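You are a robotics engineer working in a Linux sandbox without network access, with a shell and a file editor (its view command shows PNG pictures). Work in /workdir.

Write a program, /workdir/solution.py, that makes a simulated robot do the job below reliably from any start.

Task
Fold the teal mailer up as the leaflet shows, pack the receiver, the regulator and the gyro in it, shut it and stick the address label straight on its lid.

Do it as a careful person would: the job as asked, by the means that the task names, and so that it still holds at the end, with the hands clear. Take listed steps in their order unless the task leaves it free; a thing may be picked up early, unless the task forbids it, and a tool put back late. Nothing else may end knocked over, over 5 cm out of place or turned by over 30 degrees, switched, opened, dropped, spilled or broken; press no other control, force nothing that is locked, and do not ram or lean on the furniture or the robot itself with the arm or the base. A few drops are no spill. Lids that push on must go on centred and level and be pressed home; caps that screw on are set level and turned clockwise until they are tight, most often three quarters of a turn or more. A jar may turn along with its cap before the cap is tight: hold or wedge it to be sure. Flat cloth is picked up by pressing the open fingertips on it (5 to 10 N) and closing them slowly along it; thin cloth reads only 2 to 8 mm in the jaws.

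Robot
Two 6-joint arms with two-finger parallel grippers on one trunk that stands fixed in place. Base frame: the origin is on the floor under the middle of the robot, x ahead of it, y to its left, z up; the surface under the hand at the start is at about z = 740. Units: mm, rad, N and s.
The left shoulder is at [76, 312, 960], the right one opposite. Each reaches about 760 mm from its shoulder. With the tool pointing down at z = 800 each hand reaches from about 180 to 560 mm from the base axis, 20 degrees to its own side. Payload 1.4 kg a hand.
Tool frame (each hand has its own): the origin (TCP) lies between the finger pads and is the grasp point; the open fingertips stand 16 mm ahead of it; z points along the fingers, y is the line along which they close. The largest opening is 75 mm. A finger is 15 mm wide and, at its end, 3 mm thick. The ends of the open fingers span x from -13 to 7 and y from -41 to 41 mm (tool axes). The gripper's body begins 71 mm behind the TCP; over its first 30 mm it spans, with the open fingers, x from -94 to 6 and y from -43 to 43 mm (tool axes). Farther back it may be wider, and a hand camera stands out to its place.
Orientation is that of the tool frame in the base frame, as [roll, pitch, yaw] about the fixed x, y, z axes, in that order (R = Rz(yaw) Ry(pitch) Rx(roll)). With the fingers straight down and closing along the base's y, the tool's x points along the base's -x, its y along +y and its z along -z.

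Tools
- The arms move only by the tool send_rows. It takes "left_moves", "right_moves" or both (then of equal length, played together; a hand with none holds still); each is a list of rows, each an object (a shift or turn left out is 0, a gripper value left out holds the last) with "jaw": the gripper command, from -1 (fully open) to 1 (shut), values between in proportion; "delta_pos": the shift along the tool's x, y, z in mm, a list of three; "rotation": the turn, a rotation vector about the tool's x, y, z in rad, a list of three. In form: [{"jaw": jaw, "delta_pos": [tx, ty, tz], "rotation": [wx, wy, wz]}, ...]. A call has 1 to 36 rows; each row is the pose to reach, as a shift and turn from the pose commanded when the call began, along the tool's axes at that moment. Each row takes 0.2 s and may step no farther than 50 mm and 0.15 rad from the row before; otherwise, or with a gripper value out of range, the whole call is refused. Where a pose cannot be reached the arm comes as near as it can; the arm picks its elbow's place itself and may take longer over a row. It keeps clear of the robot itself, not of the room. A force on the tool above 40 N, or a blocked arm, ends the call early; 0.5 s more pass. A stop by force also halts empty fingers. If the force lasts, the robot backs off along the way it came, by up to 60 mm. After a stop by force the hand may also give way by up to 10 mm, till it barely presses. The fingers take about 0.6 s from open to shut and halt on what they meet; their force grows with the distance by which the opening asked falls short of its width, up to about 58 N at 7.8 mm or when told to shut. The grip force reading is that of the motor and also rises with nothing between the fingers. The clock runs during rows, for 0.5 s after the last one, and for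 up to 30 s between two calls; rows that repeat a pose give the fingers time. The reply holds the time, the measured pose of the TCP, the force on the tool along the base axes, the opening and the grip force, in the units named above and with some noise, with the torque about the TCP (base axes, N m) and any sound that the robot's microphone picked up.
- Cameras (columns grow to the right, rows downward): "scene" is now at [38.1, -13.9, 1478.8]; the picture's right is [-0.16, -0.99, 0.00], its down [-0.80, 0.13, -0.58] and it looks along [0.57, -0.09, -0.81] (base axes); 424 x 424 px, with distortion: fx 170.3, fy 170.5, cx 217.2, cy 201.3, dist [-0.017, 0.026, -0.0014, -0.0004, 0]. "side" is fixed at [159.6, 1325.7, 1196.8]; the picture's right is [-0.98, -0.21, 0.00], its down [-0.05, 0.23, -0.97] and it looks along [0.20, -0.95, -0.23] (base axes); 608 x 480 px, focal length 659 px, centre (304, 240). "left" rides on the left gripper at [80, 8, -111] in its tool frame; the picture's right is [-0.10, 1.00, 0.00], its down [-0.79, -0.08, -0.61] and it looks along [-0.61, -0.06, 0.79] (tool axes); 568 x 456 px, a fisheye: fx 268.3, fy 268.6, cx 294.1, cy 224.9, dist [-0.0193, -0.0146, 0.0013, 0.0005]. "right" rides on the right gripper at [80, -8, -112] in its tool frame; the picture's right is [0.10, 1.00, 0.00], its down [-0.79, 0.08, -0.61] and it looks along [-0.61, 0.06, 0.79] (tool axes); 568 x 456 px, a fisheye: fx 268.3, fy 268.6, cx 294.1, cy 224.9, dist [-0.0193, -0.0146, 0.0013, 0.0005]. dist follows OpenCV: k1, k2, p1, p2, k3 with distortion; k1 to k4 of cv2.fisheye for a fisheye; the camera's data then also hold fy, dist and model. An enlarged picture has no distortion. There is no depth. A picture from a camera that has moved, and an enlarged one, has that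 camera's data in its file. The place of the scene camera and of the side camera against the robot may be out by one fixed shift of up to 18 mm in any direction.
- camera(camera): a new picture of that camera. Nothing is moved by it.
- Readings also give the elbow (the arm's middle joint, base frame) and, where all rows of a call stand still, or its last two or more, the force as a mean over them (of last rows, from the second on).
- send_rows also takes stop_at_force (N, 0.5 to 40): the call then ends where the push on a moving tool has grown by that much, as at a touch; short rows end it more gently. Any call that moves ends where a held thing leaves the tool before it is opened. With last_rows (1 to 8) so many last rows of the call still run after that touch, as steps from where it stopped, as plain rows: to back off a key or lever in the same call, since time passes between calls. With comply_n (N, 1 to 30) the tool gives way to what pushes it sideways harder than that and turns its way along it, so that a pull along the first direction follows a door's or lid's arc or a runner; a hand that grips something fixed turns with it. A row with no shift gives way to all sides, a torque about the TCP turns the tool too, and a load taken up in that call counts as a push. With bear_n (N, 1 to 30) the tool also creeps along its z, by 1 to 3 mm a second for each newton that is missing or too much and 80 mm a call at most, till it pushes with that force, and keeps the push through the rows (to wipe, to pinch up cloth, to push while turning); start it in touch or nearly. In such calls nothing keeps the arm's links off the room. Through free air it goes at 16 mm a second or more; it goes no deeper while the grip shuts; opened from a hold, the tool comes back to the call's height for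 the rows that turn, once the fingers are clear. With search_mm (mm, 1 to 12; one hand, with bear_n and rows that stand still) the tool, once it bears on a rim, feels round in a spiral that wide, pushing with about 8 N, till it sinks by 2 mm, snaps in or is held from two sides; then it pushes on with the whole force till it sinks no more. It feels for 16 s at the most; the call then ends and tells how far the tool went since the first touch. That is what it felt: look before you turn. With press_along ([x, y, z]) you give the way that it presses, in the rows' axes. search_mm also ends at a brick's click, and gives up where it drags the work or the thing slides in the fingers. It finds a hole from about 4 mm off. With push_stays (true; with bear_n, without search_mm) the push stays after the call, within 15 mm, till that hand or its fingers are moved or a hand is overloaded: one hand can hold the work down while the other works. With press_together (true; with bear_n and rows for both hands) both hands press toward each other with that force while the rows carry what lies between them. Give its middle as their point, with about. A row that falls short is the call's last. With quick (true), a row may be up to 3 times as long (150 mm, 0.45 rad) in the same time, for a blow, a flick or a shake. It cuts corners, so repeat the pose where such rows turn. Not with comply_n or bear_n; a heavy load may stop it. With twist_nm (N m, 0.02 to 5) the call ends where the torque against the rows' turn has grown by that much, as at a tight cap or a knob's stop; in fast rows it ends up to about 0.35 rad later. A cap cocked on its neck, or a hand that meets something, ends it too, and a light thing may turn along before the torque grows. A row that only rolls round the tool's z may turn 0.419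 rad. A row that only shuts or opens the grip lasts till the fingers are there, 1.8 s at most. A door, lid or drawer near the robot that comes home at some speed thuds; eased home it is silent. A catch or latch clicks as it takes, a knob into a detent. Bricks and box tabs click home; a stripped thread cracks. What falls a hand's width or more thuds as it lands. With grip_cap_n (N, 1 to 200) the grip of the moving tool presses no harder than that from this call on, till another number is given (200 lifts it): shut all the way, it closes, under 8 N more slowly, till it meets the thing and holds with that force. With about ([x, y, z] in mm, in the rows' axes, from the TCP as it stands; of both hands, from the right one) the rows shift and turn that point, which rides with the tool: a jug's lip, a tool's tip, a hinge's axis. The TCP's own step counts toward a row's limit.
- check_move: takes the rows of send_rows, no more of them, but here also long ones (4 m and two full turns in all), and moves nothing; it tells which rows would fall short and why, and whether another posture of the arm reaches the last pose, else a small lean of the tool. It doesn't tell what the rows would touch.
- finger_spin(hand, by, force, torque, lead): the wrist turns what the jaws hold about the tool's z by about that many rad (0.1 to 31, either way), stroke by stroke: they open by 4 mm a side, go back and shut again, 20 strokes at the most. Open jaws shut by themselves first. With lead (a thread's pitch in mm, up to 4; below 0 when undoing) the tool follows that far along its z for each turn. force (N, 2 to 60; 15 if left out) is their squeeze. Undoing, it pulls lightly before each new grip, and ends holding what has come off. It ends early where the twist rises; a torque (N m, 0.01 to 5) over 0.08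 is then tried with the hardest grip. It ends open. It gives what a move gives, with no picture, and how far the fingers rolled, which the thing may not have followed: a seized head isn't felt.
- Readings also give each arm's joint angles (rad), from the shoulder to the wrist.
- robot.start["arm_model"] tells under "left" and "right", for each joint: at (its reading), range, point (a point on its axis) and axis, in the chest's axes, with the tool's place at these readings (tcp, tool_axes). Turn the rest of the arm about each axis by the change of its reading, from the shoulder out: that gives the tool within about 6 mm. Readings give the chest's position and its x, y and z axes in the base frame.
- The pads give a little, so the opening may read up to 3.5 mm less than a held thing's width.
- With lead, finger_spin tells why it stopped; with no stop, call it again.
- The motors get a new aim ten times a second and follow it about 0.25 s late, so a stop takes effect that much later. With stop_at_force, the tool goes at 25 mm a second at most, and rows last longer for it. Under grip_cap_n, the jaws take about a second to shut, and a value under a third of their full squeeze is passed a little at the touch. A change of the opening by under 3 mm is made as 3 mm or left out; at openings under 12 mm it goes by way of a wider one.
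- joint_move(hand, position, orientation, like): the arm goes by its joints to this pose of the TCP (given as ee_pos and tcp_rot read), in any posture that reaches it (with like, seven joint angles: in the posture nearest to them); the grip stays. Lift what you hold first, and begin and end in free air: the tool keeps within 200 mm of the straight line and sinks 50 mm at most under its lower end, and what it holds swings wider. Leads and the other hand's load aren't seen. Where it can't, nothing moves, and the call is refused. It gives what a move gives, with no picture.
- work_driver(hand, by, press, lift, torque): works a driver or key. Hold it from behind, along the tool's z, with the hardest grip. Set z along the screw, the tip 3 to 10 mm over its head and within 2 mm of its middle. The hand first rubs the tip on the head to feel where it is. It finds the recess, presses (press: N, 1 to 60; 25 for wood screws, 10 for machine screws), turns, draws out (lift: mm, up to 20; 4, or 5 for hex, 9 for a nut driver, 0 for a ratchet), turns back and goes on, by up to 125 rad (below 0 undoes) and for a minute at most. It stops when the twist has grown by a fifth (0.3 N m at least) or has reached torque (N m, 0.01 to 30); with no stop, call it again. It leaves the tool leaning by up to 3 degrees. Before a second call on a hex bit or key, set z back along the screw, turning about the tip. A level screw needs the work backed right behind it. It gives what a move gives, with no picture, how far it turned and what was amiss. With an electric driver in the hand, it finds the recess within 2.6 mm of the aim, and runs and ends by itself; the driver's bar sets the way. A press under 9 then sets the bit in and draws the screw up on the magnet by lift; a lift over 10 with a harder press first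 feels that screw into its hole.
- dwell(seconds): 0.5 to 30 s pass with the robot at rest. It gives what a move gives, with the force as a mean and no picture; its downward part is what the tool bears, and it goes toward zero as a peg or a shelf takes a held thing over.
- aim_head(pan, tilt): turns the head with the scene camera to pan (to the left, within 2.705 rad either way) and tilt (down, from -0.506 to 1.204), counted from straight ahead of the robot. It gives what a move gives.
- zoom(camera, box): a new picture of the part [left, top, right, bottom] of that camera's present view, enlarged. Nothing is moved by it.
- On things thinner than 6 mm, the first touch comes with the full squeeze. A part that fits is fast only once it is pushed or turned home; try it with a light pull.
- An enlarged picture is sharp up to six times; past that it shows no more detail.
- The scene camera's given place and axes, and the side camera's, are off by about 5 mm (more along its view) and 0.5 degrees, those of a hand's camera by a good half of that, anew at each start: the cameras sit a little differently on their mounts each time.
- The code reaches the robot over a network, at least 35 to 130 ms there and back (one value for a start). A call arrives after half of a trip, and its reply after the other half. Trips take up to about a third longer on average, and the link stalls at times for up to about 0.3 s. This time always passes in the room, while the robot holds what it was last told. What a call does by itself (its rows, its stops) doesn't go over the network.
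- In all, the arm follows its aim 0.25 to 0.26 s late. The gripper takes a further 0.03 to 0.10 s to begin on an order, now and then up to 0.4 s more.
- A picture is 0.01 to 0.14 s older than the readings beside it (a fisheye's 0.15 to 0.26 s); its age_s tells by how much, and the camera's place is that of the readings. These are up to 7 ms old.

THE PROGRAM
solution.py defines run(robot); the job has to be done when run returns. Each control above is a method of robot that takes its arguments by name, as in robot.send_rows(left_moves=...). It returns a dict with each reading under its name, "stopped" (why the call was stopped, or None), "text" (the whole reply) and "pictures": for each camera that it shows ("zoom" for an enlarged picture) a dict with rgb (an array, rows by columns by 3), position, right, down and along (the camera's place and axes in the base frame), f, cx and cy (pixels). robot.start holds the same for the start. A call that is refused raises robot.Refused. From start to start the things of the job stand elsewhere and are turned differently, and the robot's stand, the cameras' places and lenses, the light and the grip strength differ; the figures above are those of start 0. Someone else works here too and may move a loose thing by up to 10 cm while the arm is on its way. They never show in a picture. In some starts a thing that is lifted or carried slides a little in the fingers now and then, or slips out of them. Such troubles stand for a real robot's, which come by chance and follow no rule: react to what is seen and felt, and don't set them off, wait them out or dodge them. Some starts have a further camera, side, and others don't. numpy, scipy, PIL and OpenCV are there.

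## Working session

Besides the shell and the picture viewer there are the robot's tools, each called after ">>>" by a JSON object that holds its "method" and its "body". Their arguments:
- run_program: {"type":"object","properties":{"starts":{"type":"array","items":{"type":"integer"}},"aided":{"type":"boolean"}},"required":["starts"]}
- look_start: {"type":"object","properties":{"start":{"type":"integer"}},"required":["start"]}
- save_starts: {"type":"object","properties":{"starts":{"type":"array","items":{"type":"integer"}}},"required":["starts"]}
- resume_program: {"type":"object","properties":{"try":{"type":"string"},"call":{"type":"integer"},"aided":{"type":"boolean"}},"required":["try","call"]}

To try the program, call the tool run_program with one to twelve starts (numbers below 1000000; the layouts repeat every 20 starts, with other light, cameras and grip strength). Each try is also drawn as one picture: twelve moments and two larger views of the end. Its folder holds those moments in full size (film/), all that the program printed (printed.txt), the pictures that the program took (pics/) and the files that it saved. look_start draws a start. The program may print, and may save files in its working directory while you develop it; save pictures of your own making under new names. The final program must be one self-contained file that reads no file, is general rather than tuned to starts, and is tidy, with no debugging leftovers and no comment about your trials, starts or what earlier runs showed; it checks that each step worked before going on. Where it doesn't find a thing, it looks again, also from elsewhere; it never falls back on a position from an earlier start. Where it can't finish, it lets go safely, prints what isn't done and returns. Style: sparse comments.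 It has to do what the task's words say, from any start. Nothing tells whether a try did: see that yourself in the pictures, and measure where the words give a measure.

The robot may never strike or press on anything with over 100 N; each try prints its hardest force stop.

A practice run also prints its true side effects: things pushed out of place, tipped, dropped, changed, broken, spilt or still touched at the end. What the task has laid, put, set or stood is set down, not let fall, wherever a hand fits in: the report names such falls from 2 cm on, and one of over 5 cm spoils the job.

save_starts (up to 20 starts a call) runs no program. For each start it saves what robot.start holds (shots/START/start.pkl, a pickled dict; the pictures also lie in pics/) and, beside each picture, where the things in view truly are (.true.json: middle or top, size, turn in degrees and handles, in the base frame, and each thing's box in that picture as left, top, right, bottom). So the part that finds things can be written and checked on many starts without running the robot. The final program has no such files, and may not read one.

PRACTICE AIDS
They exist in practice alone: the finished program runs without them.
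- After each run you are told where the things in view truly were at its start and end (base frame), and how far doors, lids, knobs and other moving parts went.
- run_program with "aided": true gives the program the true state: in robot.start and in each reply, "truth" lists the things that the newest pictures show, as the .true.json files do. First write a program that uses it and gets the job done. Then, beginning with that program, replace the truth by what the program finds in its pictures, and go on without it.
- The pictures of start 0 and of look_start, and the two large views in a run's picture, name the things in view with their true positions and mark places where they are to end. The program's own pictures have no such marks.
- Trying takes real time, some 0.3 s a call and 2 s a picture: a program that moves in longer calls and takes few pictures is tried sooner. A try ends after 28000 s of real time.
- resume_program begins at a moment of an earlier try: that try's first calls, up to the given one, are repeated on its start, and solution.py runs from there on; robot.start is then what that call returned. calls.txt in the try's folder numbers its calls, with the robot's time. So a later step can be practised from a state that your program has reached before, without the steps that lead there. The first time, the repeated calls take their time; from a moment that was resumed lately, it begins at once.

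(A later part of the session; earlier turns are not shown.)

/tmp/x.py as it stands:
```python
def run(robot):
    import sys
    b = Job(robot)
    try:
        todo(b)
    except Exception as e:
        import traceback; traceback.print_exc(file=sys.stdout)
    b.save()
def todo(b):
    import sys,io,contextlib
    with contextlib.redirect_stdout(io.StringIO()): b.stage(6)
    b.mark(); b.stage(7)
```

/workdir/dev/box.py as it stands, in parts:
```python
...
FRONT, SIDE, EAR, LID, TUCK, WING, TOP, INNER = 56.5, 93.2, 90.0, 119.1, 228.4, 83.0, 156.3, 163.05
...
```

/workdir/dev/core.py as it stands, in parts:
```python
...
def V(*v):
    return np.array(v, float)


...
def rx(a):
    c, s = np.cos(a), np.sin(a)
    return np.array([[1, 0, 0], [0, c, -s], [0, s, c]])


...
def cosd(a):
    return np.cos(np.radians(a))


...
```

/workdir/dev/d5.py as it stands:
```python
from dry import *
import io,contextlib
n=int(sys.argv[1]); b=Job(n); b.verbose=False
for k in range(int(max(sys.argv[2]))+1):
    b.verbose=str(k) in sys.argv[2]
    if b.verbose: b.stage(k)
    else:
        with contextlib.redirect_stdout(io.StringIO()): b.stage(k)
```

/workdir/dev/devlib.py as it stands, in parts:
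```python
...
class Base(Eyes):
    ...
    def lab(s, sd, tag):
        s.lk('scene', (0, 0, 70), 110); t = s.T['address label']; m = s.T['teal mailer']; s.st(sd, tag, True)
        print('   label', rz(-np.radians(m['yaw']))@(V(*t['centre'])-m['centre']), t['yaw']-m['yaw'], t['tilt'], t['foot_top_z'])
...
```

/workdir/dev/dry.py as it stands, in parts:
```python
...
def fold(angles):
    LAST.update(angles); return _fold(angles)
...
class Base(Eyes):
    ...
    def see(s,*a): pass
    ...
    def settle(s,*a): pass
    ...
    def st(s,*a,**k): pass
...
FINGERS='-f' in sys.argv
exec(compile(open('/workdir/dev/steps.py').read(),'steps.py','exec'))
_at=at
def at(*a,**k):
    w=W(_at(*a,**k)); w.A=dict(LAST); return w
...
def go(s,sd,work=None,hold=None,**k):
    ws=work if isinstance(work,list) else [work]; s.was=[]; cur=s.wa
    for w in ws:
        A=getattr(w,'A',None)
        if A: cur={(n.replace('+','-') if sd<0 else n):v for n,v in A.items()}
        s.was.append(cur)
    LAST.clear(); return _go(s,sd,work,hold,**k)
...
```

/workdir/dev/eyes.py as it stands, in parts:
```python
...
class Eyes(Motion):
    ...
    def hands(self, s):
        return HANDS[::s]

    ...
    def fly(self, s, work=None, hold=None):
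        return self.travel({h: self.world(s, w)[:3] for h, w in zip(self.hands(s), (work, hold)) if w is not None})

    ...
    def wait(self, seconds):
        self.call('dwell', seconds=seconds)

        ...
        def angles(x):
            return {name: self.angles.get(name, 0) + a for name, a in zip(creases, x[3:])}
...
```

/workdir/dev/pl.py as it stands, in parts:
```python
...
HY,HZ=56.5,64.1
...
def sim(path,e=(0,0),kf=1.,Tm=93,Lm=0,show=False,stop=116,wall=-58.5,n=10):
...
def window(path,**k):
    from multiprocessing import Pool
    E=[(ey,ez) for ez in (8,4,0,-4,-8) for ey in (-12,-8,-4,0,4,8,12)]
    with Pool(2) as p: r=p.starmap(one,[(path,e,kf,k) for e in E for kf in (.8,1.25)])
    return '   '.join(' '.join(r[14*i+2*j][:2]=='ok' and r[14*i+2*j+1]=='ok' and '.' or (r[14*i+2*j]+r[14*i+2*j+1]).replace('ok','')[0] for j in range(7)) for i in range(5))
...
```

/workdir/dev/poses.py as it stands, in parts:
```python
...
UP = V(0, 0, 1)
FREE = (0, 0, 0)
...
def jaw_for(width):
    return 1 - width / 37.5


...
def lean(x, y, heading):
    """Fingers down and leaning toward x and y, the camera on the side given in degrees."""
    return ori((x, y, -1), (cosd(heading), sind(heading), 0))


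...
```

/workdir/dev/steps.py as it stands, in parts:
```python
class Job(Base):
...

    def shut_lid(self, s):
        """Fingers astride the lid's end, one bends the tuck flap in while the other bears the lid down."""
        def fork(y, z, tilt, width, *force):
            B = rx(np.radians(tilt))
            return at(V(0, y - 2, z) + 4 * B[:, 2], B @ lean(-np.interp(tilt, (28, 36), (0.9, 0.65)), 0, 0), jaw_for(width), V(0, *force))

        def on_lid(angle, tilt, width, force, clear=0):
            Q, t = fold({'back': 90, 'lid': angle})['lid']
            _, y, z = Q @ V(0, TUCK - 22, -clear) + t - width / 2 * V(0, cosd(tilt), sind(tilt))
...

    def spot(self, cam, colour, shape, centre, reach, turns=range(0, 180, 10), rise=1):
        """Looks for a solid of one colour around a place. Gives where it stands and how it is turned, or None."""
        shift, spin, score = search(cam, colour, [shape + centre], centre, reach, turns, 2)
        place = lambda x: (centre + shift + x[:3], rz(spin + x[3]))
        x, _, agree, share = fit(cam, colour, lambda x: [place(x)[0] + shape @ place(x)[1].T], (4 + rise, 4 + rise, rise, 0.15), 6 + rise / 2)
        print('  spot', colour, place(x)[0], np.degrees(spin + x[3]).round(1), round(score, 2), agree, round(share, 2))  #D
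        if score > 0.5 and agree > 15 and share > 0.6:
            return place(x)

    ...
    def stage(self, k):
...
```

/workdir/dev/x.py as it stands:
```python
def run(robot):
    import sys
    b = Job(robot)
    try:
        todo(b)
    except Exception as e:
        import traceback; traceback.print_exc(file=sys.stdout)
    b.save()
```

>>> {"method": "resume_program", "body": {"try": "091_start4", "call": 275, "aided": true}}

```text
start 4: the program ran to its end; ended at 682 s after 30 calls; force stops 0; side effects: ml box flap is still touched; ml box left side is still touched; ml box left roll is still touched; picture: runs/093_start4/film.png
truly, at the start (base frame, mm): teal mailer middle [258.0, -112.0, 741.0], turned -104.0 degrees; receiver middle [343.0, 270.0, 752.0], turned -10.0 degrees; teal mailer inside top [262.0, -113.0, 743.0], turned -104.0 degrees; regulator middle [335.0, 195.0, 753.0], turned -3.0 degrees; gyro middle [351.0, 345.0, 752.0], turned -1.0 degrees; address label middle [328.0, -466.0, 815.0], turned -94.0 degrees; teal mailer back wall middle [343.0, -134.0, 741.0], turned to -0.0 degrees (shut 90.0, open 0.0); teal mailer left inner wall middle [306.0, 76.0, 741.0], turned to 0.0 degrees (shut 90.0, open 0.0); teal mailer left wall top middle [297.0, 43.0, 741.0], turned to 0.0 degrees (shut 90.0, open 0.0); teal mailer left back ear middle [370.0, -22.0, 741.0], turned to 0.0 degrees (shut 90.0, open 0.0); teal mailer left outer wall middle [289.0, 9.0, 741.0], turned to -0.0 degrees (shut 90.0, open 0.0); teal mailer lid middle [427.0, -155.0, 741.0], turned to -0.0 degrees (shut 90.0, open 0.0); teal mailer right back ear middle [314.0, -245.0, 741.0], turned to 0.0 degrees (shut 90.0, open 0.0);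 spares tray middle [343.0, 270.0, 746.0], turned -7.0 degrees; teal mailer front wall middle [173.0, -91.0, 741.0], turned to 0.0 degrees (shut 90.0, open 0.0); teal mailer right outer wall middle [227.0, -234.0, 741.0], turned to -0.0 degrees (shut 90.0, open 0.0)
truly, at the end (base frame, mm): teal mailer middle [369.0, -13.0, 741.0], turned -98.0 degrees; receiver middle [365.0, -8.0, 751.0], turned -8.0 degrees; teal mailer inside top [373.0, -13.0, 743.0], turned -98.0 degrees; regulator middle [369.0, 41.0, 752.0], turned -8.0 degrees; gyro middle [351.0, -56.0, 751.0], turned -9.0 degrees; address label middle [328.0, -466.0, 815.0], turned -94.0 degrees; teal mailer tuck flap middle [366.0, -12.0, 914.0], turned to 64.0 degrees (shut 90.0, open 0.0); teal mailer left wall top middle [382.0, 77.0, 804.0], turned to 92.2 degrees (shut 90.0, open 0.0); teal mailer left outer wall middle [382.0, 80.0, 773.0], turned to 89.6 degrees (shut 90.0, open 0.0); teal mailer left inner wall middle [381.0, 73.0, 773.0], turned to 87.2 degrees (shut 90.0, open 0.0); teal mailer left lid wing middle [398.0, 63.0, 851.0], turned to 97.5 degrees (shut 90.0, open 0.0); teal mailer left front ear middle [350.0, 81.0, 772.0], turned to 89.9 degrees (shut 90.0, open 0.0); teal mailer lid middle [409.0, -18.0, 857.0], turned to 16.8 degrees (shut 90.0, open 0.0); teal mailer right lid wing middle [376.0, -93.0, 851.0], turned to 97.9 degrees (shut 90.0, open 0.0); teal mailer front wall middle [313.0, -5.0, 773.0], turned to 89.5 degrees (shut 90.0, open 0.0); teal mailer back wall middle [425.0, -21.0, 773.0], turned to 90.0 degrees (shut 90.0, open 0.0)
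truly, parts that move: teal mailer back wall turns from 90 (shut) to 0 (open) degrees: -0 at the start, -0 to 91.2 on the way, 90 at the end; teal mailer left inner wall turns from 90 (shut) to 0 (open) degrees: 0 at the start, 0 to 87.4 on the way, 87.2 at the end; teal mailer left wall top turns from 90 (shut) to 0 (open) degrees: 0 at the start, 0 to 94 on the way, 92.2 at the end; teal mailer left back ear turns from 90 (shut) to 0 (open) degrees: 0 at the start, 0 to 0 on the way, 0 at the end; teal mailer left outer wall turns from 90 (shut) to 0 (open) degrees: -0 at the start, -0 to 90.4 on the way, 89.6 at the end; teal mailer lid turns from 90 (shut) to 0 (open) degrees: -0 at the start, -0.3 to 51.7 on the way, 16.8 at the end; teal mailer right back ear turns from 90 (shut) to 0 (open) degrees: 0 at the start, 0 to 0 on the way, 0 at the end; teal mailer front wall turns from 90 (shut) to 0 (open) degrees: 0 at the start, 0 to 89.5 on the way, 89.5 at the end
```

```bash
cd /workdir; ./o 93
```

```text
[278] beside  r 229,-41,168 d 0,2,2 F 0,-1,0 l -86,6,64 d 1,-1,0 F 0,0,0 w10 box 5,1,1 0 T=65
[279] holds  r 229,-41,168 d 0,1,2 F 0,-1,-1 l -87,4,54 d 2,1,5 F -2,2,20 w11 box 6,1,1 0 T=65
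variant C
[282] leaning  r -2,-41,125 d 2,-4,1 F -1,3,0 w75 box 1,1,1 -1 T=65 L=43
[283] Cm  r -2,-40,121 d 2,1,0 F 0,2,4 w75 box 1,1,1 -1 T=66 L=43
[284] Cj  r -2,-23,130 d 2,-16,-9 F 0,3,2 w65 box 1,-1,1 -1 T=88 L=30
[285] Cm  r -2,-24,127 d 2,-11,-9 F 1,0,5 w65 box 1,-1,1 -1 T=90 L=32
[286]  ! stopped in row 1 (right hand): the held thing left the tool; the commanded pose is now the measured one
[286] Cj  r 0,-8,132 d 0,0,0 F 1,0,0 w58 box 4,0,1 -2 T=104 L=23
[288] back  r -2,-13,153 d 2,6,4 F 2,-4,-1 w75 box 4,-2,1 -3 T=65 L=21
variant B
[290] leaning  r -2,-47,127 d 2,1,-1 F -2,3,1 w75 box 4,-2,1 -3 T=65 L=44
[291] B  r -2,-34,130 d 2,-5,-10 F 2,1,5 w65 box 4,-3,1 -3 T=85 L=35
[292]  ! stopped in row 2 (right hand): the held thing left the tool; the commanded pose is now the measured one
[292] B  r 0,-18,135 d 0,0,0 F 1,0,1 w58 box 6,-2,1 -4 T=103 L=27
[294] back  r -2,-13,152 d 2,6,5 F 1,-3,0 w75 box 6,-2,1 -4 T=65 L=21
variant A
[296] leaning  r -2,-45,126 d 2,-1,0 F -1,5,1 w75 box 6,-2,1 -4 T=65 L=44
[297] A  r 1,-32,106 d -1,9,5 F -1,-3,4 w40 box 7,-7,1 -6 T=116 L=52
[299] back  r 1,-11,154 d -1,5,2 F 2,-2,0 w75 box 7,-7,1 -6 T=70 L=20
variant D
[301] leaning  r -3,-44,129 d 3,-2,-3 F 0,3,1 w75 box 7,-7,1 -6 T=66 L=39
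[303]  ! stopped in row 7 (right hand): the held thing left the tool; the commanded pose is now the measured one
[303] D  r 2,-14,134 d 0,0,0 F 0,0,0 w58 box 8,-13,2 -8 T=107 L=19
[305] back  r 0,-13,153 d 0,7,3 F 1,-3,0 w75 box 8,-12,1 -8 T=64 L=17
MARK 305
```

```bash
cd /workdir/dev; cat > pl4.py <<'E'
from pl import *
import sys
A=np.array
def held(l,t,d,r,extra=0.,w=None,tilt=None,T0=65,lidon=1):
    ul,nl=A([-sin(Rd(l)),cos(Rd(l))]),A([cos(Rd(l)),sin(Rd(l))]); a=Rd(l+t); ut,nt=A([-sin(a),cos(a)]),A([cos(a),sin(a)])
    ridge=A([HY,HZ])+109.3*ul; far=ridge-d*ul+1.5*nl; near=ridge+r*ut+1.5*nt; c=far-near
    tilt=np.degrees(np.arctan2(c[1],c[0])) if tilt is None else tilt; w=w or hypot(*c); sp=A([cos(Rd(tilt)),sin(Rd(tilt))])
    Ft=4.35*(t-T0)/r+extra; M=np.interp(l,(0,17,35),(0,310,245))-Ft*(r+109.3*cos(Rd(t)))
    F=-nt*Ft-nl*max(M,0)/(109.3-d)*lidon
    return (*(near+sp*w/2),tilt,w,*F)
def make(d,r,extra,w0=56,te=116,Lend=68,r2=None,d2=None):
    r2=r2 or r; d2=d2 or d
    top=list(held(0,65,d,r,0,w0,-20,lidon=0)); up=top.copy(); up[1]+=25
    p=[up,top]+[held(l,t,d,r,e,w0,-20,lidon=0) for l,t,e in ((5,82,0),(5,100,extra/2),(0,te,extra))]
    p+=[held(l,te,np.interp(l,(35,68),(d,d2)),np.interp(l,(35,68),(r,r2)),extra) for l in (3,17,34,51,60,Lend)]
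    return p
if __name__=='__main__':
    np.set_printoptions(precision=1,suppress=True)
    p=make(32,40,1); print(A(p)); sim(p,show=True,Tm=116)
    for a in ((32,40,0),(32,40,1),(32,40,2),(40,40,1),(40,44,1),(32,34,1),(40,34,1)):
        print(a,window(make(*a),Tm=116),flush=True)
E
time python3 pl4.py
```

```text
[[ 47.2 207.1 -20.   56.   -0.   -0. ]
 [ 47.2 182.1 -20.   56.   -0.   -0. ]
 [ 33.4 167.  -20.   56.   -0.1  -1.8]
 [ 34.3 154.5 -20.   56.    1.1  -4.2]
 [ 46.2 147.6 -20.   56.    2.9  -5.9]
 [ 34.5 148.3 -19.5  41.3   1.8  -5.8]
 [ 14.8 140.5  -5.5  41.3  -0.   -6.2]
 [ -5.7 124.9  11.5  41.3   2.4  -5.4]
 [-20.8 104.1  28.5  41.3   4.   -4.5]
 [-26.1  91.5  37.5  41.3   4.6  -3.8]
 [-29.1  79.7  45.5  41.3   5.1  -3.1]]
L 0 T 66 off 0,0 F 0.0,0.1 [(-1, 't', 41, 0.1)]
L 5 T 82 off 0,-0 F 0.1,1.8 [(-1, 't', 40, 1.8)]
L 4 T 101 off 1,-1 F -1.0,3.7 [(-1, 't', 42, 3.8)]
L -2 T 117 off 2,-1 F -2.5,5.5 [(-1, 't', 42, 6.0)]
L 2 T 117 off 1,-1 F -1.7,5.3 [(-1, 't', 41, 6.0), (1, 'l', 33, 1.2)]
L 15 T 117 off 2,-1 F 0.2,5.7 [(-1, 't', 42, 6.1), (1, 'l', 33, 4.5)]
L 31 T 117 off 3,0 F -2.0,5.5 [(-1, 't', 43, 6.5), (1, 'l', 33, 4.1)]
L 49 T 117 off 2,-0 F -3.6,4.4 [(-1, 't', 42, 6.3), (1, 'l', 33, 3.9)]
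L 59 T 117 off 2,-0 F -4.3,3.7 [(-1, 't', 42, 6.3), (1, 'l', 33, 3.8)]
L 67 T 117 off 2,-0 F -4.8,3.1 [(-1, 't', 42, 6.3), (1, 'l', 33, 3.8)]
(32, 40, 0) . . o o o o s   . . . . s s s   o . . . . . s   o . . . . . .   o . . . . . .
(32, 40, 1) . o o o o o s   . . . o o s s   . . . . . . .   . . . . . . .   . . . . . . .
(32, 40, 2) o o o o o o h   . . o o o s s   . . . . . . .   . . . . . . .   . . . . . . .
(40, 40, 1) o o o o o o s   . . o o o s s   . . . . . . .   . . . . . . .   . . . . . . .
(40, 44, 1) . o o o o o o   . . o o o o s   . . . . . . .   . . . . . . .   . . . . . . .
(32, 34, 1) o o o o o s s   . . . s s s s   . . . . . s s   . . . . . . s   . . . . . . s
(40, 34, 1) o o o o h s s   . . o s s s s   . . . . . s s   o . . . . . s   o . . . . . s
real	1m26.779s
user	2m47.150s
sys	0m0.151s
```

```bash
cd /workdir/dev; cat > pl5.py <<'E'
from pl4 import *
def make(d,r,extra,w0=56,te=116,Lend=72,dz=-4,T0=51,r0=None,dy=0):
    r0=r0 or r
    top=list(held(0,T0,d,r0,0,w0+8,-20,lidon=0,T0=T0)); up=top.copy(); up[1]+=25
    p=[up,top]+[held(l,t,d,rr,e,w,-20,lidon=0,T0=T) for l,t,e,T,rr,w in ((6,70,0,48,r0,w0+8),(8,92,0,48,r,w0),(0,te,extra,65,r,w0))]
    p+=[held(l,te,d,r,extra) for l in (3,17,34,51,62,Lend)]
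    p=A(p); p[:,1]+=dz; p[:,0]+=dy
    return p
if __name__=='__main__':
    np.set_printoptions(precision=1,suppress=True)
    p=make(34,40,1); print(A(p)); sim(p,show=True,Tm=93)
    for a,k in (((34,40,1),{}),((34,42,1),dict(dz=-6)),((34,42,0),dict(dz=-6)),((38,43,.5),dict(dz=-6)),((34,42,1),dict(dz=-6,r0=37))):
        print(a,k,window(make(*a,**k),Tm=93),flush=True)
E
time python3 pl5.py
```

```text
[[ 56.4 209.8 -20.   64.   -0.   -0. ]
 [ 56.4 184.8 -20.   64.   -0.   -0. ]
 [ 36.7 169.  -20.   64.   -0.6  -2.3]
 [ 27.9 153.3 -20.   56.    0.8  -4.7]
 [ 46.2 143.6 -20.   56.    2.9  -5.9]
 [ 34.6 143.3 -22.1  42.1   1.8  -5.8]
 [ 15.1 135.5  -8.1  42.1  -0.1  -6.2]
 [ -5.1 120.1   8.9  42.1   2.4  -5.5]
 [-20.   99.5  25.9  42.1   3.9  -4.5]
 [-26.1  84.1  36.9  42.1   4.7  -3.7]
 [-29.   69.4  46.9  42.1   5.3  -2.8]]
L 1 T 53 off 1,1 F 0.1,0.2 [(-1, 't', 37, 0.2)]
L 10 T 67 off 0,0 F 0.6,2.5 [(-1, 't', 33, 2.5)]
L 13 T 86 off 0,4 F -0.9,5.9 [(-1, 't', 32, 6.0)]
L -2 T 118 off -1,0 F -2.9,6.0 [(-1, 't', 45, 6.7)]
L 3 T 118 off -0,1 F -1.8,6.1 [(-1, 't', 41, 7.0), (1, 'l', 36, 1.8)]
L 16 T 118 off 1,1 F 0.2,6.5 [(-1, 't', 42, 6.9), (1, 'l', 36, 5.3)]
L 34 T 117 off 1,0 F -2.3,5.6 [(-1, 't', 42, 6.7), (1, 'l', 37, 4.4)]
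L 53 T 117 off 1,-0 F -3.8,4.4 [(-1, 't', 41, 6.4), (1, 'l', 37, 4.1)]
L 64 T 117 off 2,-0 F -4.5,3.6 [(-1, 't', 41, 6.3), (1, 'l', 37, 4.1)]
L 74 T 117 off 2,-0 F -4.9,2.7 [(-1, 't', 41, 6.2), (1, 'l', 37, 4.0)]
(34, 40, 1) {} s s s s s s s   s s s s s s s   . s s s s s s   . . . s s s s   . . . . s s s
(34, 42, 1) {'dz': -6} s s s s s s s   . s s s s s s   . . . s s s s   . . . . s s s   . . . . s s s
(34, 42, 0) {'dz': -6} s s s s s s s   s s s s s s s   o . . s s s s   o . . . s s s   o . . . s s s
(38, 43, 0.5) {'dz': -6} s s s s s s s   o s s s s s s   o . . s s s s   o . . . s s s   o . . . . s s
(34, 42, 1) {'dz': -6, 'r0': 37} s s s s s s s   . s s s s s s   . . . s s s s   . . . . s s s   . . . . s s s
real	0m49.265s
user	1m35.999s
sys	0m0.088s
```

```bash
cd /workdir/dev; cat > pl5.py <<'E'
from pl4 import *
def make(d,r,extra,w0=56,te=116,Lend=71,dz=-4,T0=65,r0=None,dy=0,mid=((5,82,0),(5,100,.5))):
    r0=r0 or r
    top=list(held(0,T0,d,r0,0,w0,-20,lidon=0,T0=T0)); up=top.copy(); up[1]+=25
    p=[up,top]+[held(l,t,d,rr,e*extra,w0,-20,lidon=0) for (l,t,e),rr in zip((*mid,(0,te,1)),(r0,(r0+r)/2,r))]
    p+=[held(l,te,d,r,extra) for l in (3,17,34,51,62,Lend)]
    p=A(p); p[:,1]+=dz; p[:,0]+=dy
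    return p
if __name__=='__main__':
    np.set_printoptions(precision=1,suppress=True)
    for a,k in (((32,40,1),{}),((32,42,1),dict(dz=-5,r0=44)),((32,42,0),dict(dz=-5,r0=44)),((32,42,.5),dict(dz=-7,r0=44)),((32,42,1),dict(dz=-5,r0=48)),((32,42,1),dict(dz=-5,r0=48,T0=51))):
        print(a,k,window(make(*a,**k),Tm=(k.get('T0',65)+4.5)/.6),flush=True)
E
time python3 pl5.py
```

```text
(32, 40, 1) {} . . . . . s s   . . . . . . .   . . . . . . .   . . . . . . .   . . . . . . .
(32, 42, 1) {'dz': -5, 'r0': 44} . . . . . . s   . . . . . . .   . . . . . . .   . . . . . . .   . . . . . . .
(32, 42, 0) {'dz': -5, 'r0': 44} . . . . . s s   o . . . . . .   o . . . . . .   o . . . . . .   o . . . . . .
(32, 42, 0.5) {'dz': -7, 'r0': 44} . . . . . . .   . . . . . . .   . . . . . . .   . . . . . . .   . . . . . . .
(32, 42, 1) {'dz': -5, 'r0': 48} . . . . . . s   . . . . . . .   . . . . . . .   . . . . . . .   . . . . . . .
(32, 42, 1) {'dz': -5, 'r0': 48, 'T0': 51} s s s s s s s   s s s s s s s   s . s s s s s   s . . . s s s   s . . . s s s
real	1m13.914s
user	2m24.246s
sys	0m0.130s
```

```bash
cd /workdir; python3 - <<'E'
s=open('dev/steps.py').read()
a=s.index("    def shut_lid(self"); b=s.index("    def spot(self")
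s=s[:a]+'''    def straddle(self, lid, tuck, width=42, tilt=None):
        """One fingertip bends the tuck flap, the other bears on the lid; with a tilt given, only the one on the lid."""
        (P, a), (Q, b) = (fold({'back': 90, 'lid': lid, 'tuck': tuck})[n] for n in ('lid', 'tuck'))
        B = rx(np.radians(tilt or lid - 20))
        bend = 0 if tilt else 0.113 * (tuck - 65)
        push = (np.interp(lid, (3, 17, 35), (60, 310, 245)) - bend * (42 + 109 * cosd(tuck))) / 77 * (width < 45 or tilt is not None)
        tip = P @ V(0, TUCK - 32, 0) + a + B @ V(0, -width / 2, 2) if tilt else Q @ V(0, TUCK + 42, 0) + b + B @ V(0, width / 2, 4) - 6 * UP
        return at(tip, B @ lean(-np.interp(lid, (45, 65), (0.9, 0.65)), 0, 0), jaw_for(width), bend * Q[:, 2] + push * P[:, 2])

    def shut_lid(self, s):
        straddle, rest = self.straddle, self.angles['lid']
        start = straddle(rest, 65, 56)
        self.fly(s, at(start[0] + V(70, 0, 40), start[1], start[2]))
        self.go(s, at(start[0] + V(5, 0, 20)))
        self.settle(self.hands(s)[0])
        self.st(s, 'astride', True)  #D
        self.go(s, [start, straddle(rest * 1.25 + 5, 82, 56), straddle(rest * 1.25 + 5, 100, 56), straddle(rest, 116, 56)], speed=30)
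        self.st(s, 'bent', True)  #D
        for way in ((rest + 3, 17, 34), (51,), (59, 66)):
            self.go(s, [straddle(a, 116) for a in way if a > rest], speed=35)
            self.st(s, way, True)  #D
        self.go(s, straddle(72, 103, 44, 24), at(F=(2, 0, -20)), speed=35)
        self.st(s, 'rolled', True)  #D
        self.go(s, straddle(77, 100, 62, 14), at(F=(2, 0, -20)), speed=35)
        self.st(s, 'opened', True)  #D
        self.go(s, [straddle(90, 90, 66, 8), at(F=-10 * UP), at(), at()], speed=35)
        self.st(s, 'pressed', True)  #D
        self.go(s, [at(F=FREE), at((20, -55, 120))], [at(F=FREE), at((-130, 0, 110))], speed=60)
        self.st(s, 'free')  #D

'''+s[b:]
open('dev/steps.py','w').write(s)
E
cat > dev/x1.py <<'E'
def todo(b):
    import sys
    sys.stdout=open('out.txt','w',buffering=1)
    b.stage(7); b.wait(20); b.see(1,'later')
E
./mk "dev/x.py dev/x1.py" 91 275 4; python3 dev/d5.py 4 7 | tail -20
```

```text
  shut_lid:368 r m=1j4 r elbow=38
  shut_lid:369 r m=11j4 r elbow=35
  shut_lid:372 r m=15j4 r elbow=39
```

>>> {"method": "resume_program", "body": {"try": "091_start4", "call": 275, "aided": true}}

```text
start 4: the program ran to its end; ended at 681 s after 18 calls; force stops 0; side effects: none; picture: runs/094_start4/film.png
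truly, at the start (base frame, mm): teal mailer middle [258.0, -112.0, 741.0], turned -104.0 degrees; receiver middle [343.0, 270.0, 752.0], turned -10.0 degrees; teal mailer inside top [262.0, -113.0, 743.0], turned -104.0 degrees; regulator middle [335.0, 195.0, 753.0], turned -3.0 degrees; gyro middle [351.0, 345.0, 752.0], turned -1.0 degrees; address label middle [328.0, -466.0, 815.0], turned -94.0 degrees; teal mailer back wall middle [343.0, -134.0, 741.0], turned to -0.0 degrees (shut 90.0, open 0.0); teal mailer left inner wall middle [306.0, 76.0, 741.0], turned to 0.0 degrees (shut 90.0, open 0.0); teal mailer left wall top middle [297.0, 43.0, 741.0], turned to 0.0 degrees (shut 90.0, open 0.0); teal mailer left back ear middle [370.0, -22.0, 741.0], turned to 0.0 degrees (shut 90.0, open 0.0); teal mailer left outer wall middle [289.0, 9.0, 741.0], turned to -0.0 degrees (shut 90.0, open 0.0); teal mailer lid middle [427.0, -155.0, 741.0], turned to -0.0 degrees (shut 90.0, open 0.0); teal mailer right back ear middle [314.0, -245.0, 741.0], turned to 0.0 degrees (shut 90.0, open 0.0); spares tray middle [343.0, 270.0, 746.0], turned -7.0 degrees; teal mailer front wall middle [173.0, -91.0, 741.0], turned to 0.0 degrees (shut 90.0, open 0.0); teal mailer right outer wall middle [227.0, -234.0, 741.0], turned to -0.0 degrees (shut 90.0, open 0.0)
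truly, at the end (base frame, mm): teal mailer middle [384.0, -8.0, 741.0], turned -92.0 degrees; receiver middle [380.0, -7.0, 751.0], turned -2.0 degrees; teal mailer inside top [388.0, -8.0, 743.0], turned -92.0 degrees; regulator middle [379.0, 43.0, 752.0], turned -2.0 degrees; gyro middle [371.0, -55.0, 751.0], turned -3.0 degrees; address label middle [328.0, -466.0, 815.0], turned -94.0 degrees; spares tray middle [346.0, 267.0, 746.0], turned -7.0 degrees; teal mailer right wall top middle [381.0, -98.0, 804.0], turned to 91.9 degrees (shut 90.0, open 0.0); teal mailer left wall top middle [388.0, 82.0, 804.0], turned to 92.8 degrees (shut 90.0, open 0.0); teal mailer right outer wall middle [381.0, -102.0, 773.0], turned to 89.6 degrees (shut 90.0, open 0.0); teal mailer left outer wall middle [388.0, 85.0, 773.0], turned to 89.6 degrees (shut 90.0, open 0.0); teal mailer right inner wall middle [381.0, -94.0, 773.0], turned to 87.5 degrees (shut 90.0, open 0.0); teal mailer right lid wing middle [382.0, -87.0, 779.0], turned to 98.1 degrees (shut 90.0, open 0.0); teal mailer left inner wall middle [388.0, 78.0, 773.0], turned to 86.6 degrees (shut 90.0, open 0.0); teal mailer left lid wing middle [388.0, 71.0, 779.0], turned to 97.6 degrees (shut 90.0, open 0.0); teal mailer lid middle [385.0, -8.0, 802.0], turned to 91.2 degrees (shut 90.0, open 0.0)
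truly, parts that move: teal mailer back wall turns from 90 (shut) to 0 (open) degrees: -0 at the start, -0 to 90.9 on the way, 90.9 at the end; teal mailer left inner wall turns from 90 (shut) to 0 (open) degrees: 0 at the start, 0 to 87.4 on the way, 86.6 at the end; teal mailer left wall top turns from 90 (shut) to 0 (open) degrees: 0 at the start, 0 to 94 on the way, 92.8 at the end; teal mailer left back ear turns from 90 (shut) to 0 (open) degrees: 0 at the start, 0 to 0 on the way, 0 at the end; teal mailer left outer wall turns from 90 (shut) to 0 (open) degrees: -0 at the start, -0 to 90.4 on the way, 89.6 at the end; teal mailer lid turns from 90 (shut) to 0 (open) degrees: -0 at the start, -0.3 to 91.2 on the way, 91.2 at the end; teal mailer right back ear turns from 90 (shut) to 0 (open) degrees: 0 at the start, 0 to 0 on the way, 0 at the end; teal mailer front wall turns from 90 (shut) to 0 (open) degrees: 0 at the start, 0 to 89.4 on the way, 89.2 at the end
```

```bash
cd /workdir; ./o 94
```

```text
[278] beside  r 229,-41,168 d 0,2,2 F 0,-1,0 l -86,6,64 d 1,-1,0 F 0,0,0 w10 box 5,1,1 0 T=65
[279] holds  r 229,-41,168 d 0,1,2 F 0,-1,-1 l -86,4,55 d 1,1,4 F -2,2,20 w11 box 6,1,1 0 T=65
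[281] astride  r 4,47,201 d 1,-2,0 F 2,-4,-2 w56 l -91,4,55 d 1,1,4 F -1,0,19 w11 box 1,1,1 0 T=65
[282] bent  r 6,38,145 d -6,7,-1 F 1,-4,6 w56 l -91,4,54 d 1,1,5 F -2,2,19 w11 box 1,1,1 0 T=116 L=4
[283] ((3.903944482445782), 17, 34)  r 5,-13,117 d -5,6,5 F -1,-1,5 w43 l -91,4,54 d 1,1,5 F -2,0,20 w11 box 1,1,1 0 T=116 L=41
[284] (51,)  r 4,-26,97 d -4,3,3 F -3,-1,2 w42 l -91,4,54 d 1,1,5 F -1,2,20 w11 box 1,1,1 0 T=116 L=56
[285]  ! stopped in row 4 (right hand): the held thing left the tool; the commanded pose is now the measured one
[285] (59, 66)  r 3,-33,78 d 0,0,0 F 0,-2,1 w42 l -89,7,61 d 0,0,0 F -1,1,0 w10 box 3,3,1 -3 T=115 L=70
[286] rolled  r 3,-40,77 d -3,3,5 F 1,0,2 w45 l -91,5,54 d 2,2,7 F -2,1,22 w12 box 3,3,1 -2 T=102 L=74
[287] opened  r 5,-47,73 d -5,-2,4 F 2,-2,2 w62 l -91,5,54 d 2,2,7 F -2,1,22 w12 box 3,3,1 -2 T=99 L=78
[288] pressed  r 6,-51,58 d -6,-2,5 F 1,0,10 w67 l -91,5,54 d 2,2,7 F -1,1,20 w11 box 3,3,1 -2 T=88 L=91
[289] free  r 20,-55,120 d 0,0,0 F 0,1,0 w66 box 3,3,1 -2 L=91 T=88
  locate False [ 1.7 -3. ] -1.8 {'lid': 101} 229 0.97
[291] located  r 229,-33,171 d 0,0,-1 F -1,-2,0 box 0,1,1 0 L=91
[293] later  r 229,-32,172 d -1,-1,-2 F 0,0,-1 box 0,1,1 0 L=91
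MARK 293
```

```bash
cd /workdir; cp dev/steps.py dev/steps_094.py; cat > dev/x1.py <<'E'
def todo(b):
    import sys
    sys.stdout=open('out.txt','w',buffering=1)
    b.angles['lid']=91
    b.stage(8); b.lab(1,'end')
E
./mk "dev/x.py dev/x1.py" 94 293 4; cat dev/eyes.py dev/sight.py
```

```text
class Stuck(Exception):
    pass


def need(done, trouble):
    if not done:
        raise Stuck(trouble)


VIEWS = [((140, -30, 190), (0, 0.6, -125)), ((140, 100, 190), (-1.6, 0.2, -160)), ((140, 40, 150), (-1.6, 0.6, -90)),
         ((80, 40, 150), (-1.6, 0.6, 15)), ((80, 100, 120), (-1, -0.15, 15)), ((140, 100, 45), (0, 0.2, -55)),
         ((140, -30, 45), (0, -0.15, -55)), ((110, 30, 45), (-0.3, 0.55, -90))]


class Eyes(Motion):
    """Keeps track of the mailer (O, M, angles) and moves the hands in its frame."""

    def __init__(self, robot):
        super().__init__(robot)
        self.O, self.M, self.angles = V(400, 0, TABLE), SQUARE, {}
        self.head, self.scene, self.mount = np.zeros(6), None, {}
        for h, arm in self.arm.items():
            cam, (p, R) = camera_of(robot.start['pictures'][h]), arm.read
            self.mount[h] = R.T @ (cam['p'] - p), R.T @ cam['R']

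    def hands(self, s):
        return HANDS[::s]

    def world(self, s, point):
        p, R, jaw, F = (*point, None, None, None)[:4]
        M = self.M * V(s, 1, 1)
        return (None if p is None else self.O + M @ V(*p), None if R is None else M @ R * V(1, s, 1), jaw,
                None if F is None else M @ V(*F))

    def go(self, s, work=None, hold=None, speed=180.0, rate=0.65, **extra):
        paths = {h: [self.world(s, w) for w in (way if isinstance(way, list) else [way])]
                 for h, way in zip(self.hands(s), (work, hold)) if way is not None}
        return self.move(paths, speed, rate, **extra)

    def fly(self, s, work=None, hold=None):
        return self.travel({h: self.world(s, w)[:3] for h, w in zip(self.hands(s), (work, hold)) if w is not None})

    def pair(self, spot, p, R):
        """Both hands go to mirrored poses about a spot on the table."""
        self.travel({h: (spot + SQUARE @ (V(s, 1, 1) * p), SQUARE * V(s, 1, 1) @ R * V(1, s, 1), SHUT) for h, s in SIGN.items()})

    def park(self):
        self.pair(V(400, 0, TABLE), (400, -170, 210), lean(0, 0, -125))

    def tip(self, s, k=0):
        """Where the working (k = 0) or the holding hand's fingertips are meant to be."""
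        return V(s, 1, 1) * (self.M.T @ (self.aim(self.hands(s)[k])[0] - self.O))

    def felt(self, s, k=0):
        """Where they are."""
        return V(s, 1, 1) * (self.M.T @ (self.pose(self.hands(s)[k])[0] - self.O))

    def pinches(self, s, k=0):
        return 1.2 < self.width(self.hands(s)[k]) < 8

    def wait(self, seconds):
        self.call('dwell', seconds=seconds)

    def hand_view(self, h):
        cam = camera_of(self.call('camera', camera=h)['pictures'][h])
        p, R = self.arm[h].eye(self.arm[h].q)
        return sort_colours({**cam, 'p': p + R @ self.mount[h][0], 'R': R @ self.mount[h][1]})

    def scene_view(self, centre=None, half=None):
        """The head's whole picture, or an enlarged one of the place around a point."""
        if centre is None:
            cam = camera_of(self.call('camera', camera='scene')['pictures']['scene'])
            self.scene = {**cam, 'rgb': None, 'size': cam['rgb'].shape[1::-1]}
        else:
            half = min(half * self.scene['f'] / np.linalg.norm(centre - self.scene['p']), min(self.scene['size']) / 2 - 1)
            u = np.clip(project(self.scene, centre), half, V(*self.scene['size']) - half)
            cam = camera_of(self.call('zoom', camera='scene', box=[*(u - half).tolist(), *(u + half).tolist()])['pictures']['zoom'])
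        return sort_colours({**cam, 'p': cam['p'] + self.head[:3], 'R': turn(self.head[3:]) @ cam['R']})

    def fit_flat(self, cam):
        O, M = self.O, self.M
        x, _, agree, share = fit(cam, 'teal', lambda x: mailer(O + V(*x[:2], 0), rz(x[2]) @ M, {}), (15, 15, 0.1), 14)
        return (O + V(*x[:2], 0), rz(x[2]) @ M) if agree > 100 and share > 0.8 else None

    def find_blank(self):
        cam = self.scene_view()
        self.O, self.M = V(380, 0, TABLE), SQUARE
        shift, spin, _ = search(cam, 'teal', mailer(self.O, self.M, {}), self.O, 280, range(-180, 180, 4), 5)
        self.O, self.M = self.O + shift, rz(spin) @ self.M
        cam = self.scene_view(self.O + 80 * self.M[:, 1], 330)
        found = self.fit_flat(cam)
        if found:
            self.O, self.M = found
            return cam

    def gauge(self, h, first):
        """Where a hand stands against the flat blank, by its camera, and how sure that is."""
        cam, arm, blank = self.hand_view(h), self.arm[h], mailer(self.O, self.M, {})
        p, R = arm.eye(arm.q)
        x, doubt, agree, share = fit(cam, 'teal', lambda x: [p + x[:3] + (P - p) @ turn(x[3:]).T for P in blank],
                                     [12] * 3 + [0.06] * 3, 36 if first else 24)
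        if not (agree > 100 and share > 0.8): print(h, x[:3], np.degrees(x[3:]), agree, round(share, 2), np.sqrt(np.diag(doubt))[:3])  #D
        if agree > 100 and share > 0.8:
            back = self.M.T @ turn(-x[3:])
            weight = np.linalg.cholesky(np.linalg.inv(doubt + np.diag([0.7 ** 2] * 3 + [0.003 ** 2] * 3))).T
            return h, arm.q, self.M.T @ (p - self.O) - back @ x[:3], back @ R, weight

    def adjust(self, views, O, M):
        """Fits both arms' errors and the blank's place to all that the hands saw. Gives the worst misfit."""
        spread = np.r_[Arm.SPREAD, Arm.SPREAD, 15, 15, 0.03]
        cals = lambda x: dict(zip(HANDS, x[:36].reshape(2, 18) + Arm.USUAL))

        def misfit(x):
            out, cal, origin, axes = [x / spread], cals(x), O + V(*x[36:38], 0), rz(x[38]) @ M
            for h, q, p, R, weight in views:
                at_p, at_R = self.arm[h].eye(q, cal[h])
                out.append(weight @ np.r_[origin + axes @ p - at_p, turn_of(axes @ R @ at_R.T)])
            return np.concatenate(out)
        best = least_squares(misfit, np.zeros(39), x_scale=spread, max_nfev=5)
        for h, cal in cals(best.x).items():
            self.arm[h].cal = cal
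        self.O, self.M = O + V(*best.x[36:38], 0), rz(best.x[38]) @ M
        return np.abs(best.fun[39:]).max()

    def calibrate(self):
        """Learns the true places of both hands and of the head's camera from the flat blank."""
        self.head = np.zeros(6)
        self.park()
        overview = self.find_blank()
        if not overview:
            return False
        O, M, views = self.O, self.M, []
        spot = V(np.clip(O[0] + 50, 340, 420), np.clip(O[1], -45, 45), TABLE)
        for k, (p, R) in enumerate(VIEWS):
            self.pair(spot, p, lean(*R))
            self.wait(0.5)
            views += filter(None, [self.gauge(h, k < 2) for h in HANDS])
            worst = self.adjust(views, O, M)
        if worst > 5 or min(sum(v[0] == h for v in views) for h in HANDS) < len(VIEWS) - 2:
            return False
        blank, eye = mailer(self.O, self.M, {}), overview['p']
        x, _, agree, share = fit(overview, 'teal', lambda x: [eye + (P - eye - x[:3]) @ turn(x[3:]) for P in blank], [10] * 3 + [0.01] * 3, 26)
        self.head = x
        print('head', x[:3], np.degrees(x[3:]), agree, share, 'worst', worst)  #D
        return agree > 100 and share > 0.8

    def locate(self, *creases):
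        """Finds the mailer anew, with the angles of these creases. Gives how far it had moved, or None."""
        def model(x):
            return mailer(O + V(*x[:2], 0), rz(x[2]) @ M, {**self.angles, **angles(x)})

        def angles(x):
            return {name: self.angles.get(name, 0) + a for name, a in zip(creases, x[3:])}
        O, M = self.O, self.M
        for wide in (False, True):
            if wide:
                shift, spin, _ = search(self.scene_view(O, 420), 'teal', mailer(O, M, self.angles), O, 130, range(-45, 46, 3), 4)
                O, M = O + shift, rz(spin) @ M
            cam = self.scene_view(O + M @ V(0, 70, 30), 290)
            x, _, agree, share = fit(cam, 'teal', model, (10, 10, 0.06, *[10] * len(creases)), 18)
            print('  locate', wide, x[:2], np.degrees(x[2]).round(1), {k: round(a) for k, a in angles(x).items()}, agree, round(share, 2))  #D
            if agree > 50 and share > 0.7:
                O, M = O + V(*x[:2], 0), rz(x[2]) @ M
                moved = np.linalg.norm(O - self.O) + 200 * np.linalg.norm(turn_of(M @ self.M.T))
                self.O, self.M, self.angles = O, M, {**self.angles, **angles(x)}
                return moved

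    def survey(self):
        """Notes which parts of the table other things take up."""
        cam = self.scene_view(V(400, 0, TABLE), 540)
        self.edge = min(P[..., 0].min() for P in mailer(self.O, self.M, {}))
        grid = np.stack(np.meshgrid(np.arange(self.edge + 10, 800, 5), np.arange(-520, 520, 5), TABLE), -1)[:, :, 0]
        taken = ~np.isin(sample(cam['kinds'], project(cam, grid)), (KIND['table'], KIND['teal']))
        self.taken = grid[cv2.morphologyEx(np.uint8(taken), cv2.MORPH_OPEN, np.ones((3, 3), np.uint8)) > 0]

    def corridor(self):
        """The bounds of the free table to the right and left of where the mailer is folded."""
        y = self.taken[np.abs(self.taken[:, 0] - 400) < 80, 1]
        return y[y < self.O[1] - 80].max(initial=-480), y[y > self.O[1] + 80].min(initial=480)

    def ease(self, s, work=(), hold=()):
        return [self.arm[h].ease(*self.world(s, w)[:2]) for h, way in zip(self.hands(s), (work, hold)) for w in way]

# ---------------------------------------------------------------- sight
# A solid is a list of prisms, each two matching rings of points. Tints are log(R/G), log(B/G).

TINTS = {'table': (0.19, -0.33), 'grey': (0, 0), 'teal': (-0.62, 0), 'green': (-0.48, -0.45),
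         'blue': (-0.26, 0.38), 'yellow': (0.17, -1.2), 'white': (9, 9)}
INKS = {'teal': (-1, 0.6, 0.4), 'green': (-0.5, 1, -0.5), 'blue': (-0.7, -0.3, 1), 'yellow': (0.5, 0.5, -1), 'white': (0, 0, 0.6)}
KIND = {name: k for k, name in enumerate(TINTS)}
BEHIND = {'teal': ('table',), 'white': ('table', 'teal', 'grey')}


def sort_colours(cam):
    """Gives each pixel one of the kinds, with the table as the measure of cast and brightness."""
    cam['soft'] = cv2.GaussianBlur(cam['rgb'].astype(np.float32), (0, 0), 0.7)
    level = np.log(cam['soft'] + 4)
    tint = level[..., ::2] - level[..., 1:2]
    wood = (np.linalg.norm(tint - TINTS['table'], axis=-1) < 0.16) & (level[..., 1] > 4)
    light = np.median(level[wood][:, 1]) if wood.sum() > 500 else 5.0
    if wood.sum() > 500:
        tint = tint - np.median(tint[wood], 0) + TINTS['table']
    kinds = np.argmin([((tint - t) ** 2).sum(-1) for t in TINTS.values()], 0)
    kinds[level[..., 1] < light - 1.9] = KIND['grey']
    kinds[(kinds == KIND['grey']) & (level[..., 1] > light - 0.3)] = KIND['white']
    cam['kinds'] = kinds
    return cam


def sample(image, u, order=0, outside=-1):
    return map_coordinates(image, [u[..., 1] - 0.5, u[..., 0] - 0.5], order=order, cval=outside)


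def prism(outline, height, step=5):
    corners = np.array(outline, float)
    ring = [a + (b - a) * t for a, b in zip(corners, np.roll(corners, -1, 0))
            for n in [max(int(np.linalg.norm(b - a) / step), 1)] for t in np.r_[0.001, np.arange(0.5, n) / n, 0.999]]
    return np.array([np.c_[ring, [z] * len(ring)] for z in (0, height)])


def block(length, width, height):
    return prism(V((-1, -1), (1, -1), (1, 1), (-1, 1)) * (length / 2, width / 2), height, 3)


def paint(shape, rings):
    mask = np.zeros(shape, np.uint8)
    for ring in rings:
        cv2.fillPoly(mask, [np.round((np.clip(ring, -2000, 3000) - 0.5) * 16).astype(np.int32)], 1, shift=4)
    return mask


def silhouette(cam, solid):
    """The solid's points on its outline in a picture: their numbers, pixels and outward normals."""
    pixels = [project(cam, p) for p in solid]
    mask = paint(cam['kinds'].shape, [ring for p in pixels for ring in p])
    found, first = [], 0
    for u in pixels:
        along = np.roll(u[0], -1, 0) - np.roll(u[0], 1, 0)
        n = along[:, ::-1] * (1, -1) / (np.linalg.norm(along, axis=1, keepdims=True) + 1e-9)
        n *= np.sign((n * np.linalg.norm(along, axis=1, keepdims=True) * u[0]).sum())
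        k = np.arange(len(n))
        ring = (u * n).sum(-1).argmax(0)
        found.append((first + ring * len(n) + k, u[ring, k], n))
        first += 2 * len(n)
    k, u, n = (np.concatenate(c) for c in zip(*found))
    free = (sample(mask, u + 1.6 * n, 0, 1) == 0) & (sample(mask, u + 4 * n, 0, 1) == 0)
    return k[free], u[free], n[free]


def fit(cam, colour, model, spread, reach):
    """Moves model(x) till its outline lies on the edges of that colour, seeking them within reach (pixels).
    Gives x, its covariance, the number of points that agree and their share among those in sight."""
    spread = np.array(spread, float)
    ink = cam['soft'] @ np.float32(INKS[colour])
    behind = [KIND[k] for k in BEHIND.get(colour, ('table', 'white', 'teal', 'grey'))]
    points = lambda x: np.vstack([p.reshape(-1, 3) for p in model(x)])
    x = np.zeros(len(spread))
    for r in np.maximum(reach * V(1, 1, 0.8, 0.6, 0.4, 0.25, 0.15, 0.1, 0), 2.5):
        k, u, n = silhouette(cam, model(x))
        s = np.arange(-r - 3, r + 3.01, 0.5)
        line = u[:, None] + s[:, None] * n[:, None]
        kinds, shade = sample(cam['kinds'], line), sample(ink, line, 1)
        fall = (shade[:, 4:-8] - shade[:, 8:-4]) * (kinds[:, :-12] == KIND[colour]) * np.isin(kinds[:, 12:], behind)
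        fall = fall * (1 - 0.4 * np.abs(s[6:-6]) / r)
        gap, seen = s[6:-6][fall.argmax(1)], fall.max(1, initial=0) > 4
        J = np.stack([((project(cam, points(x + e)[k]) - u) * n).sum(1) * 100 for e in np.diag(spread / 100)], 1)
        step = np.zeros(len(x))
        for _ in range(6):
            weight = seen / ((r / 3) ** 2 + (gap - J @ step) ** 2)
            A = J.T @ (J * weight[:, None]) + np.eye(len(x))
            step = np.linalg.solve(A, J.T @ (weight * gap) - x / spread)
        x = x + step * spread
    agree = (seen & (np.abs(gap - J @ step) < 1.6)).sum()
    clash = ((kinds[:, 0] == KIND['table']) | (kinds[:, -1] == KIND[colour])).sum()
    return x, np.linalg.inv(A) * np.outer(spread, spread), agree, agree / (agree + clash + 1e-9)


def search(cam, colour, solid, centre, reach, turns, grain=3.0):
    """The shift and turn about a point that lay a solid best over that colour, within reach (mm)."""
    def shadow(P):
        d = P - cam['p']
        return (cam['p'] + d * (centre[2] - cam['p'][2]) / np.minimum(d[..., 2:], -1) - centre)[..., :2] / grain
    half = int(max(np.linalg.norm(shadow(p), axis=-1).max() for p in solid) + 6)
    wide = half + int(reach / grain)
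    grid = np.stack(np.meshgrid(*[np.arange(-wide, wide) + 0.5] * 2, 0), -1)[:, :, 0] * grain + centre
    kinds = sample(cam['kinds'], project(cam, grid))
    against = [KIND[k] for k in BEHIND.get(colour, ('table', 'white', 'teal'))]
    votes = (kinds == KIND[colour]).astype(np.float32) - np.isin(kinds, against)
    best = (-np.inf,)
    for a in np.radians(turns):
        mask = paint((2 * half, 2 * half), [half + ring for p in solid for ring in shadow(centre + (p - centre) @ rz(a).T)])
        rim = cv2.dilate(mask, np.ones((9, 9), np.uint8)) - mask
        _, score, _, where = cv2.minMaxLoc(cv2.matchTemplate(votes, mask - np.float32(rim), cv2.TM_CCORR))
        best = max(best, (score / (mask.sum() + rim.sum()), *((V(*where) + half - wide) * grain), a))
    return V(*best[1:3], 0), best[3], best[0]


CARDS = {name: prism(panel[3], CARD) for name, panel in PANELS.items()}


def mailer(O, M, angles):
    return [CARDS[name] @ (M @ R).T + (O + M @ t) for name, (R, t) in fold(angles).items()]
```

>>> {"method": "resume_program", "body": {"try": "094_start4", "call": 293, "aided": true}}

```text
start 4: the program ran to its end; ended at 757 s after 29 calls; force stops 0; side effects: ml label is still touched; picture: runs/095_start4/film.png
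truly, at the start (base frame, mm): teal mailer middle [258.0, -112.0, 741.0], turned -104.0 degrees; receiver middle [343.0, 270.0, 752.0], turned -10.0 degrees; teal mailer inside top [262.0, -113.0, 743.0], turned -104.0 degrees; regulator middle [335.0, 195.0, 753.0], turned -3.0 degrees; gyro middle [351.0, 345.0, 752.0], turned -1.0 degrees; address label middle [328.0, -466.0, 815.0], turned -94.0 degrees; teal mailer back wall middle [343.0, -134.0, 741.0], turned to -0.0 degrees (shut 90.0, open 0.0); teal mailer left inner wall middle [306.0, 76.0, 741.0], turned to 0.0 degrees (shut 90.0, open 0.0); teal mailer left wall top middle [297.0, 43.0, 741.0], turned to 0.0 degrees (shut 90.0, open 0.0); teal mailer left back ear middle [370.0, -22.0, 741.0], turned to 0.0 degrees (shut 90.0, open 0.0); teal mailer left outer wall middle [289.0, 9.0, 741.0], turned to -0.0 degrees (shut 90.0, open 0.0); teal mailer lid middle [427.0, -155.0, 741.0], turned to -0.0 degrees (shut 90.0, open 0.0); teal mailer right back ear middle [314.0, -245.0, 741.0], turned to 0.0 degrees (shut 90.0, open 0.0); spares tray middle [343.0, 270.0, 746.0], turned -7.0 degrees; teal mailer front wall middle [173.0, -91.0, 741.0], turned to 0.0 degrees (shut 90.0, open 0.0); teal mailer right outer wall middle [227.0, -234.0, 741.0], turned to -0.0 degrees (shut 90.0, open 0.0)
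truly, at the end (base frame, mm): teal mailer middle [381.0, -15.0, 741.0], turned -92.0 degrees; receiver middle [377.0, -13.0, 751.0], turned -2.0 degrees; teal mailer inside top [385.0, -15.0, 743.0], turned -92.0 degrees; regulator middle [376.0, 37.0, 752.0], turned -2.0 degrees; gyro middle [368.0, -62.0, 751.0], turned -3.0 degrees; address label middle [226.0, -394.0, 928.0], turned -35.0 degrees; sunscreen middle [215.0, 485.0, 781.0], turned -100.0 degrees; label feeder middle [375.0, -470.0, 777.0], turned -94.0 degrees; stopwatch middle [214.0, 566.0, 748.0], turned -75.0 degrees; spares tray middle [346.0, 267.0, 746.0], turned -7.0 degrees; field tray middle [345.0, 530.0, 755.0], turned 0.0 degrees; teal mailer right wall top middle [378.0, -105.0, 804.0], turned to 91.7 degrees (shut 90.0, open 0.0); teal mailer right front ear middle [346.0, -104.0, 772.0], turned to 89.9 degrees (shut 90.0, open 0.0); teal mailer right outer wall middle [377.0, -109.0, 773.0], turned to 89.6 degrees (shut 90.0, open 0.0); teal mailer right inner wall middle [378.0, -101.0, 773.0], turned to 87.6 degrees (shut 90.0, open 0.0); teal mailer right lid wing middle [379.0, -94.0, 779.0], turned to 97.9 degrees (shut 90.0, open 0.0)
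truly, parts that move: teal mailer back wall turns from 90 (shut) to 0 (open) degrees: -0 at the start, -0 to 91.2 on the way, 91.1 at the end; teal mailer left inner wall turns from 90 (shut) to 0 (open) degrees: 0 at the start, 0 to 87.4 on the way, 86.7 at the end; teal mailer left wall top turns from 90 (shut) to 0 (open) degrees: 0 at the start, 0 to 94 on the way, 92.7 at the end; teal mailer left back ear turns from 90 (shut) to 0 (open) degrees: 0 at the start, 0 to 0 on the way, 0 at the end; teal mailer left outer wall turns from 90 (shut) to 0 (open) degrees: -0 at the start, -0 to 90.4 on the way, 89.6 at the end; teal mailer lid turns from 90 (shut) to 0 (open) degrees: -0 at the start, -0.3 to 91.3 on the way, 91.3 at the end; teal mailer right back ear turns from 90 (shut) to 0 (open) degrees: 0 at the start, 0 to 0 on the way, 0 at the end; teal mailer front wall turns from 90 (shut) to 0 (open) degrees: 0 at the start, 0 to 89.4 on the way, 89.3 at the end
```

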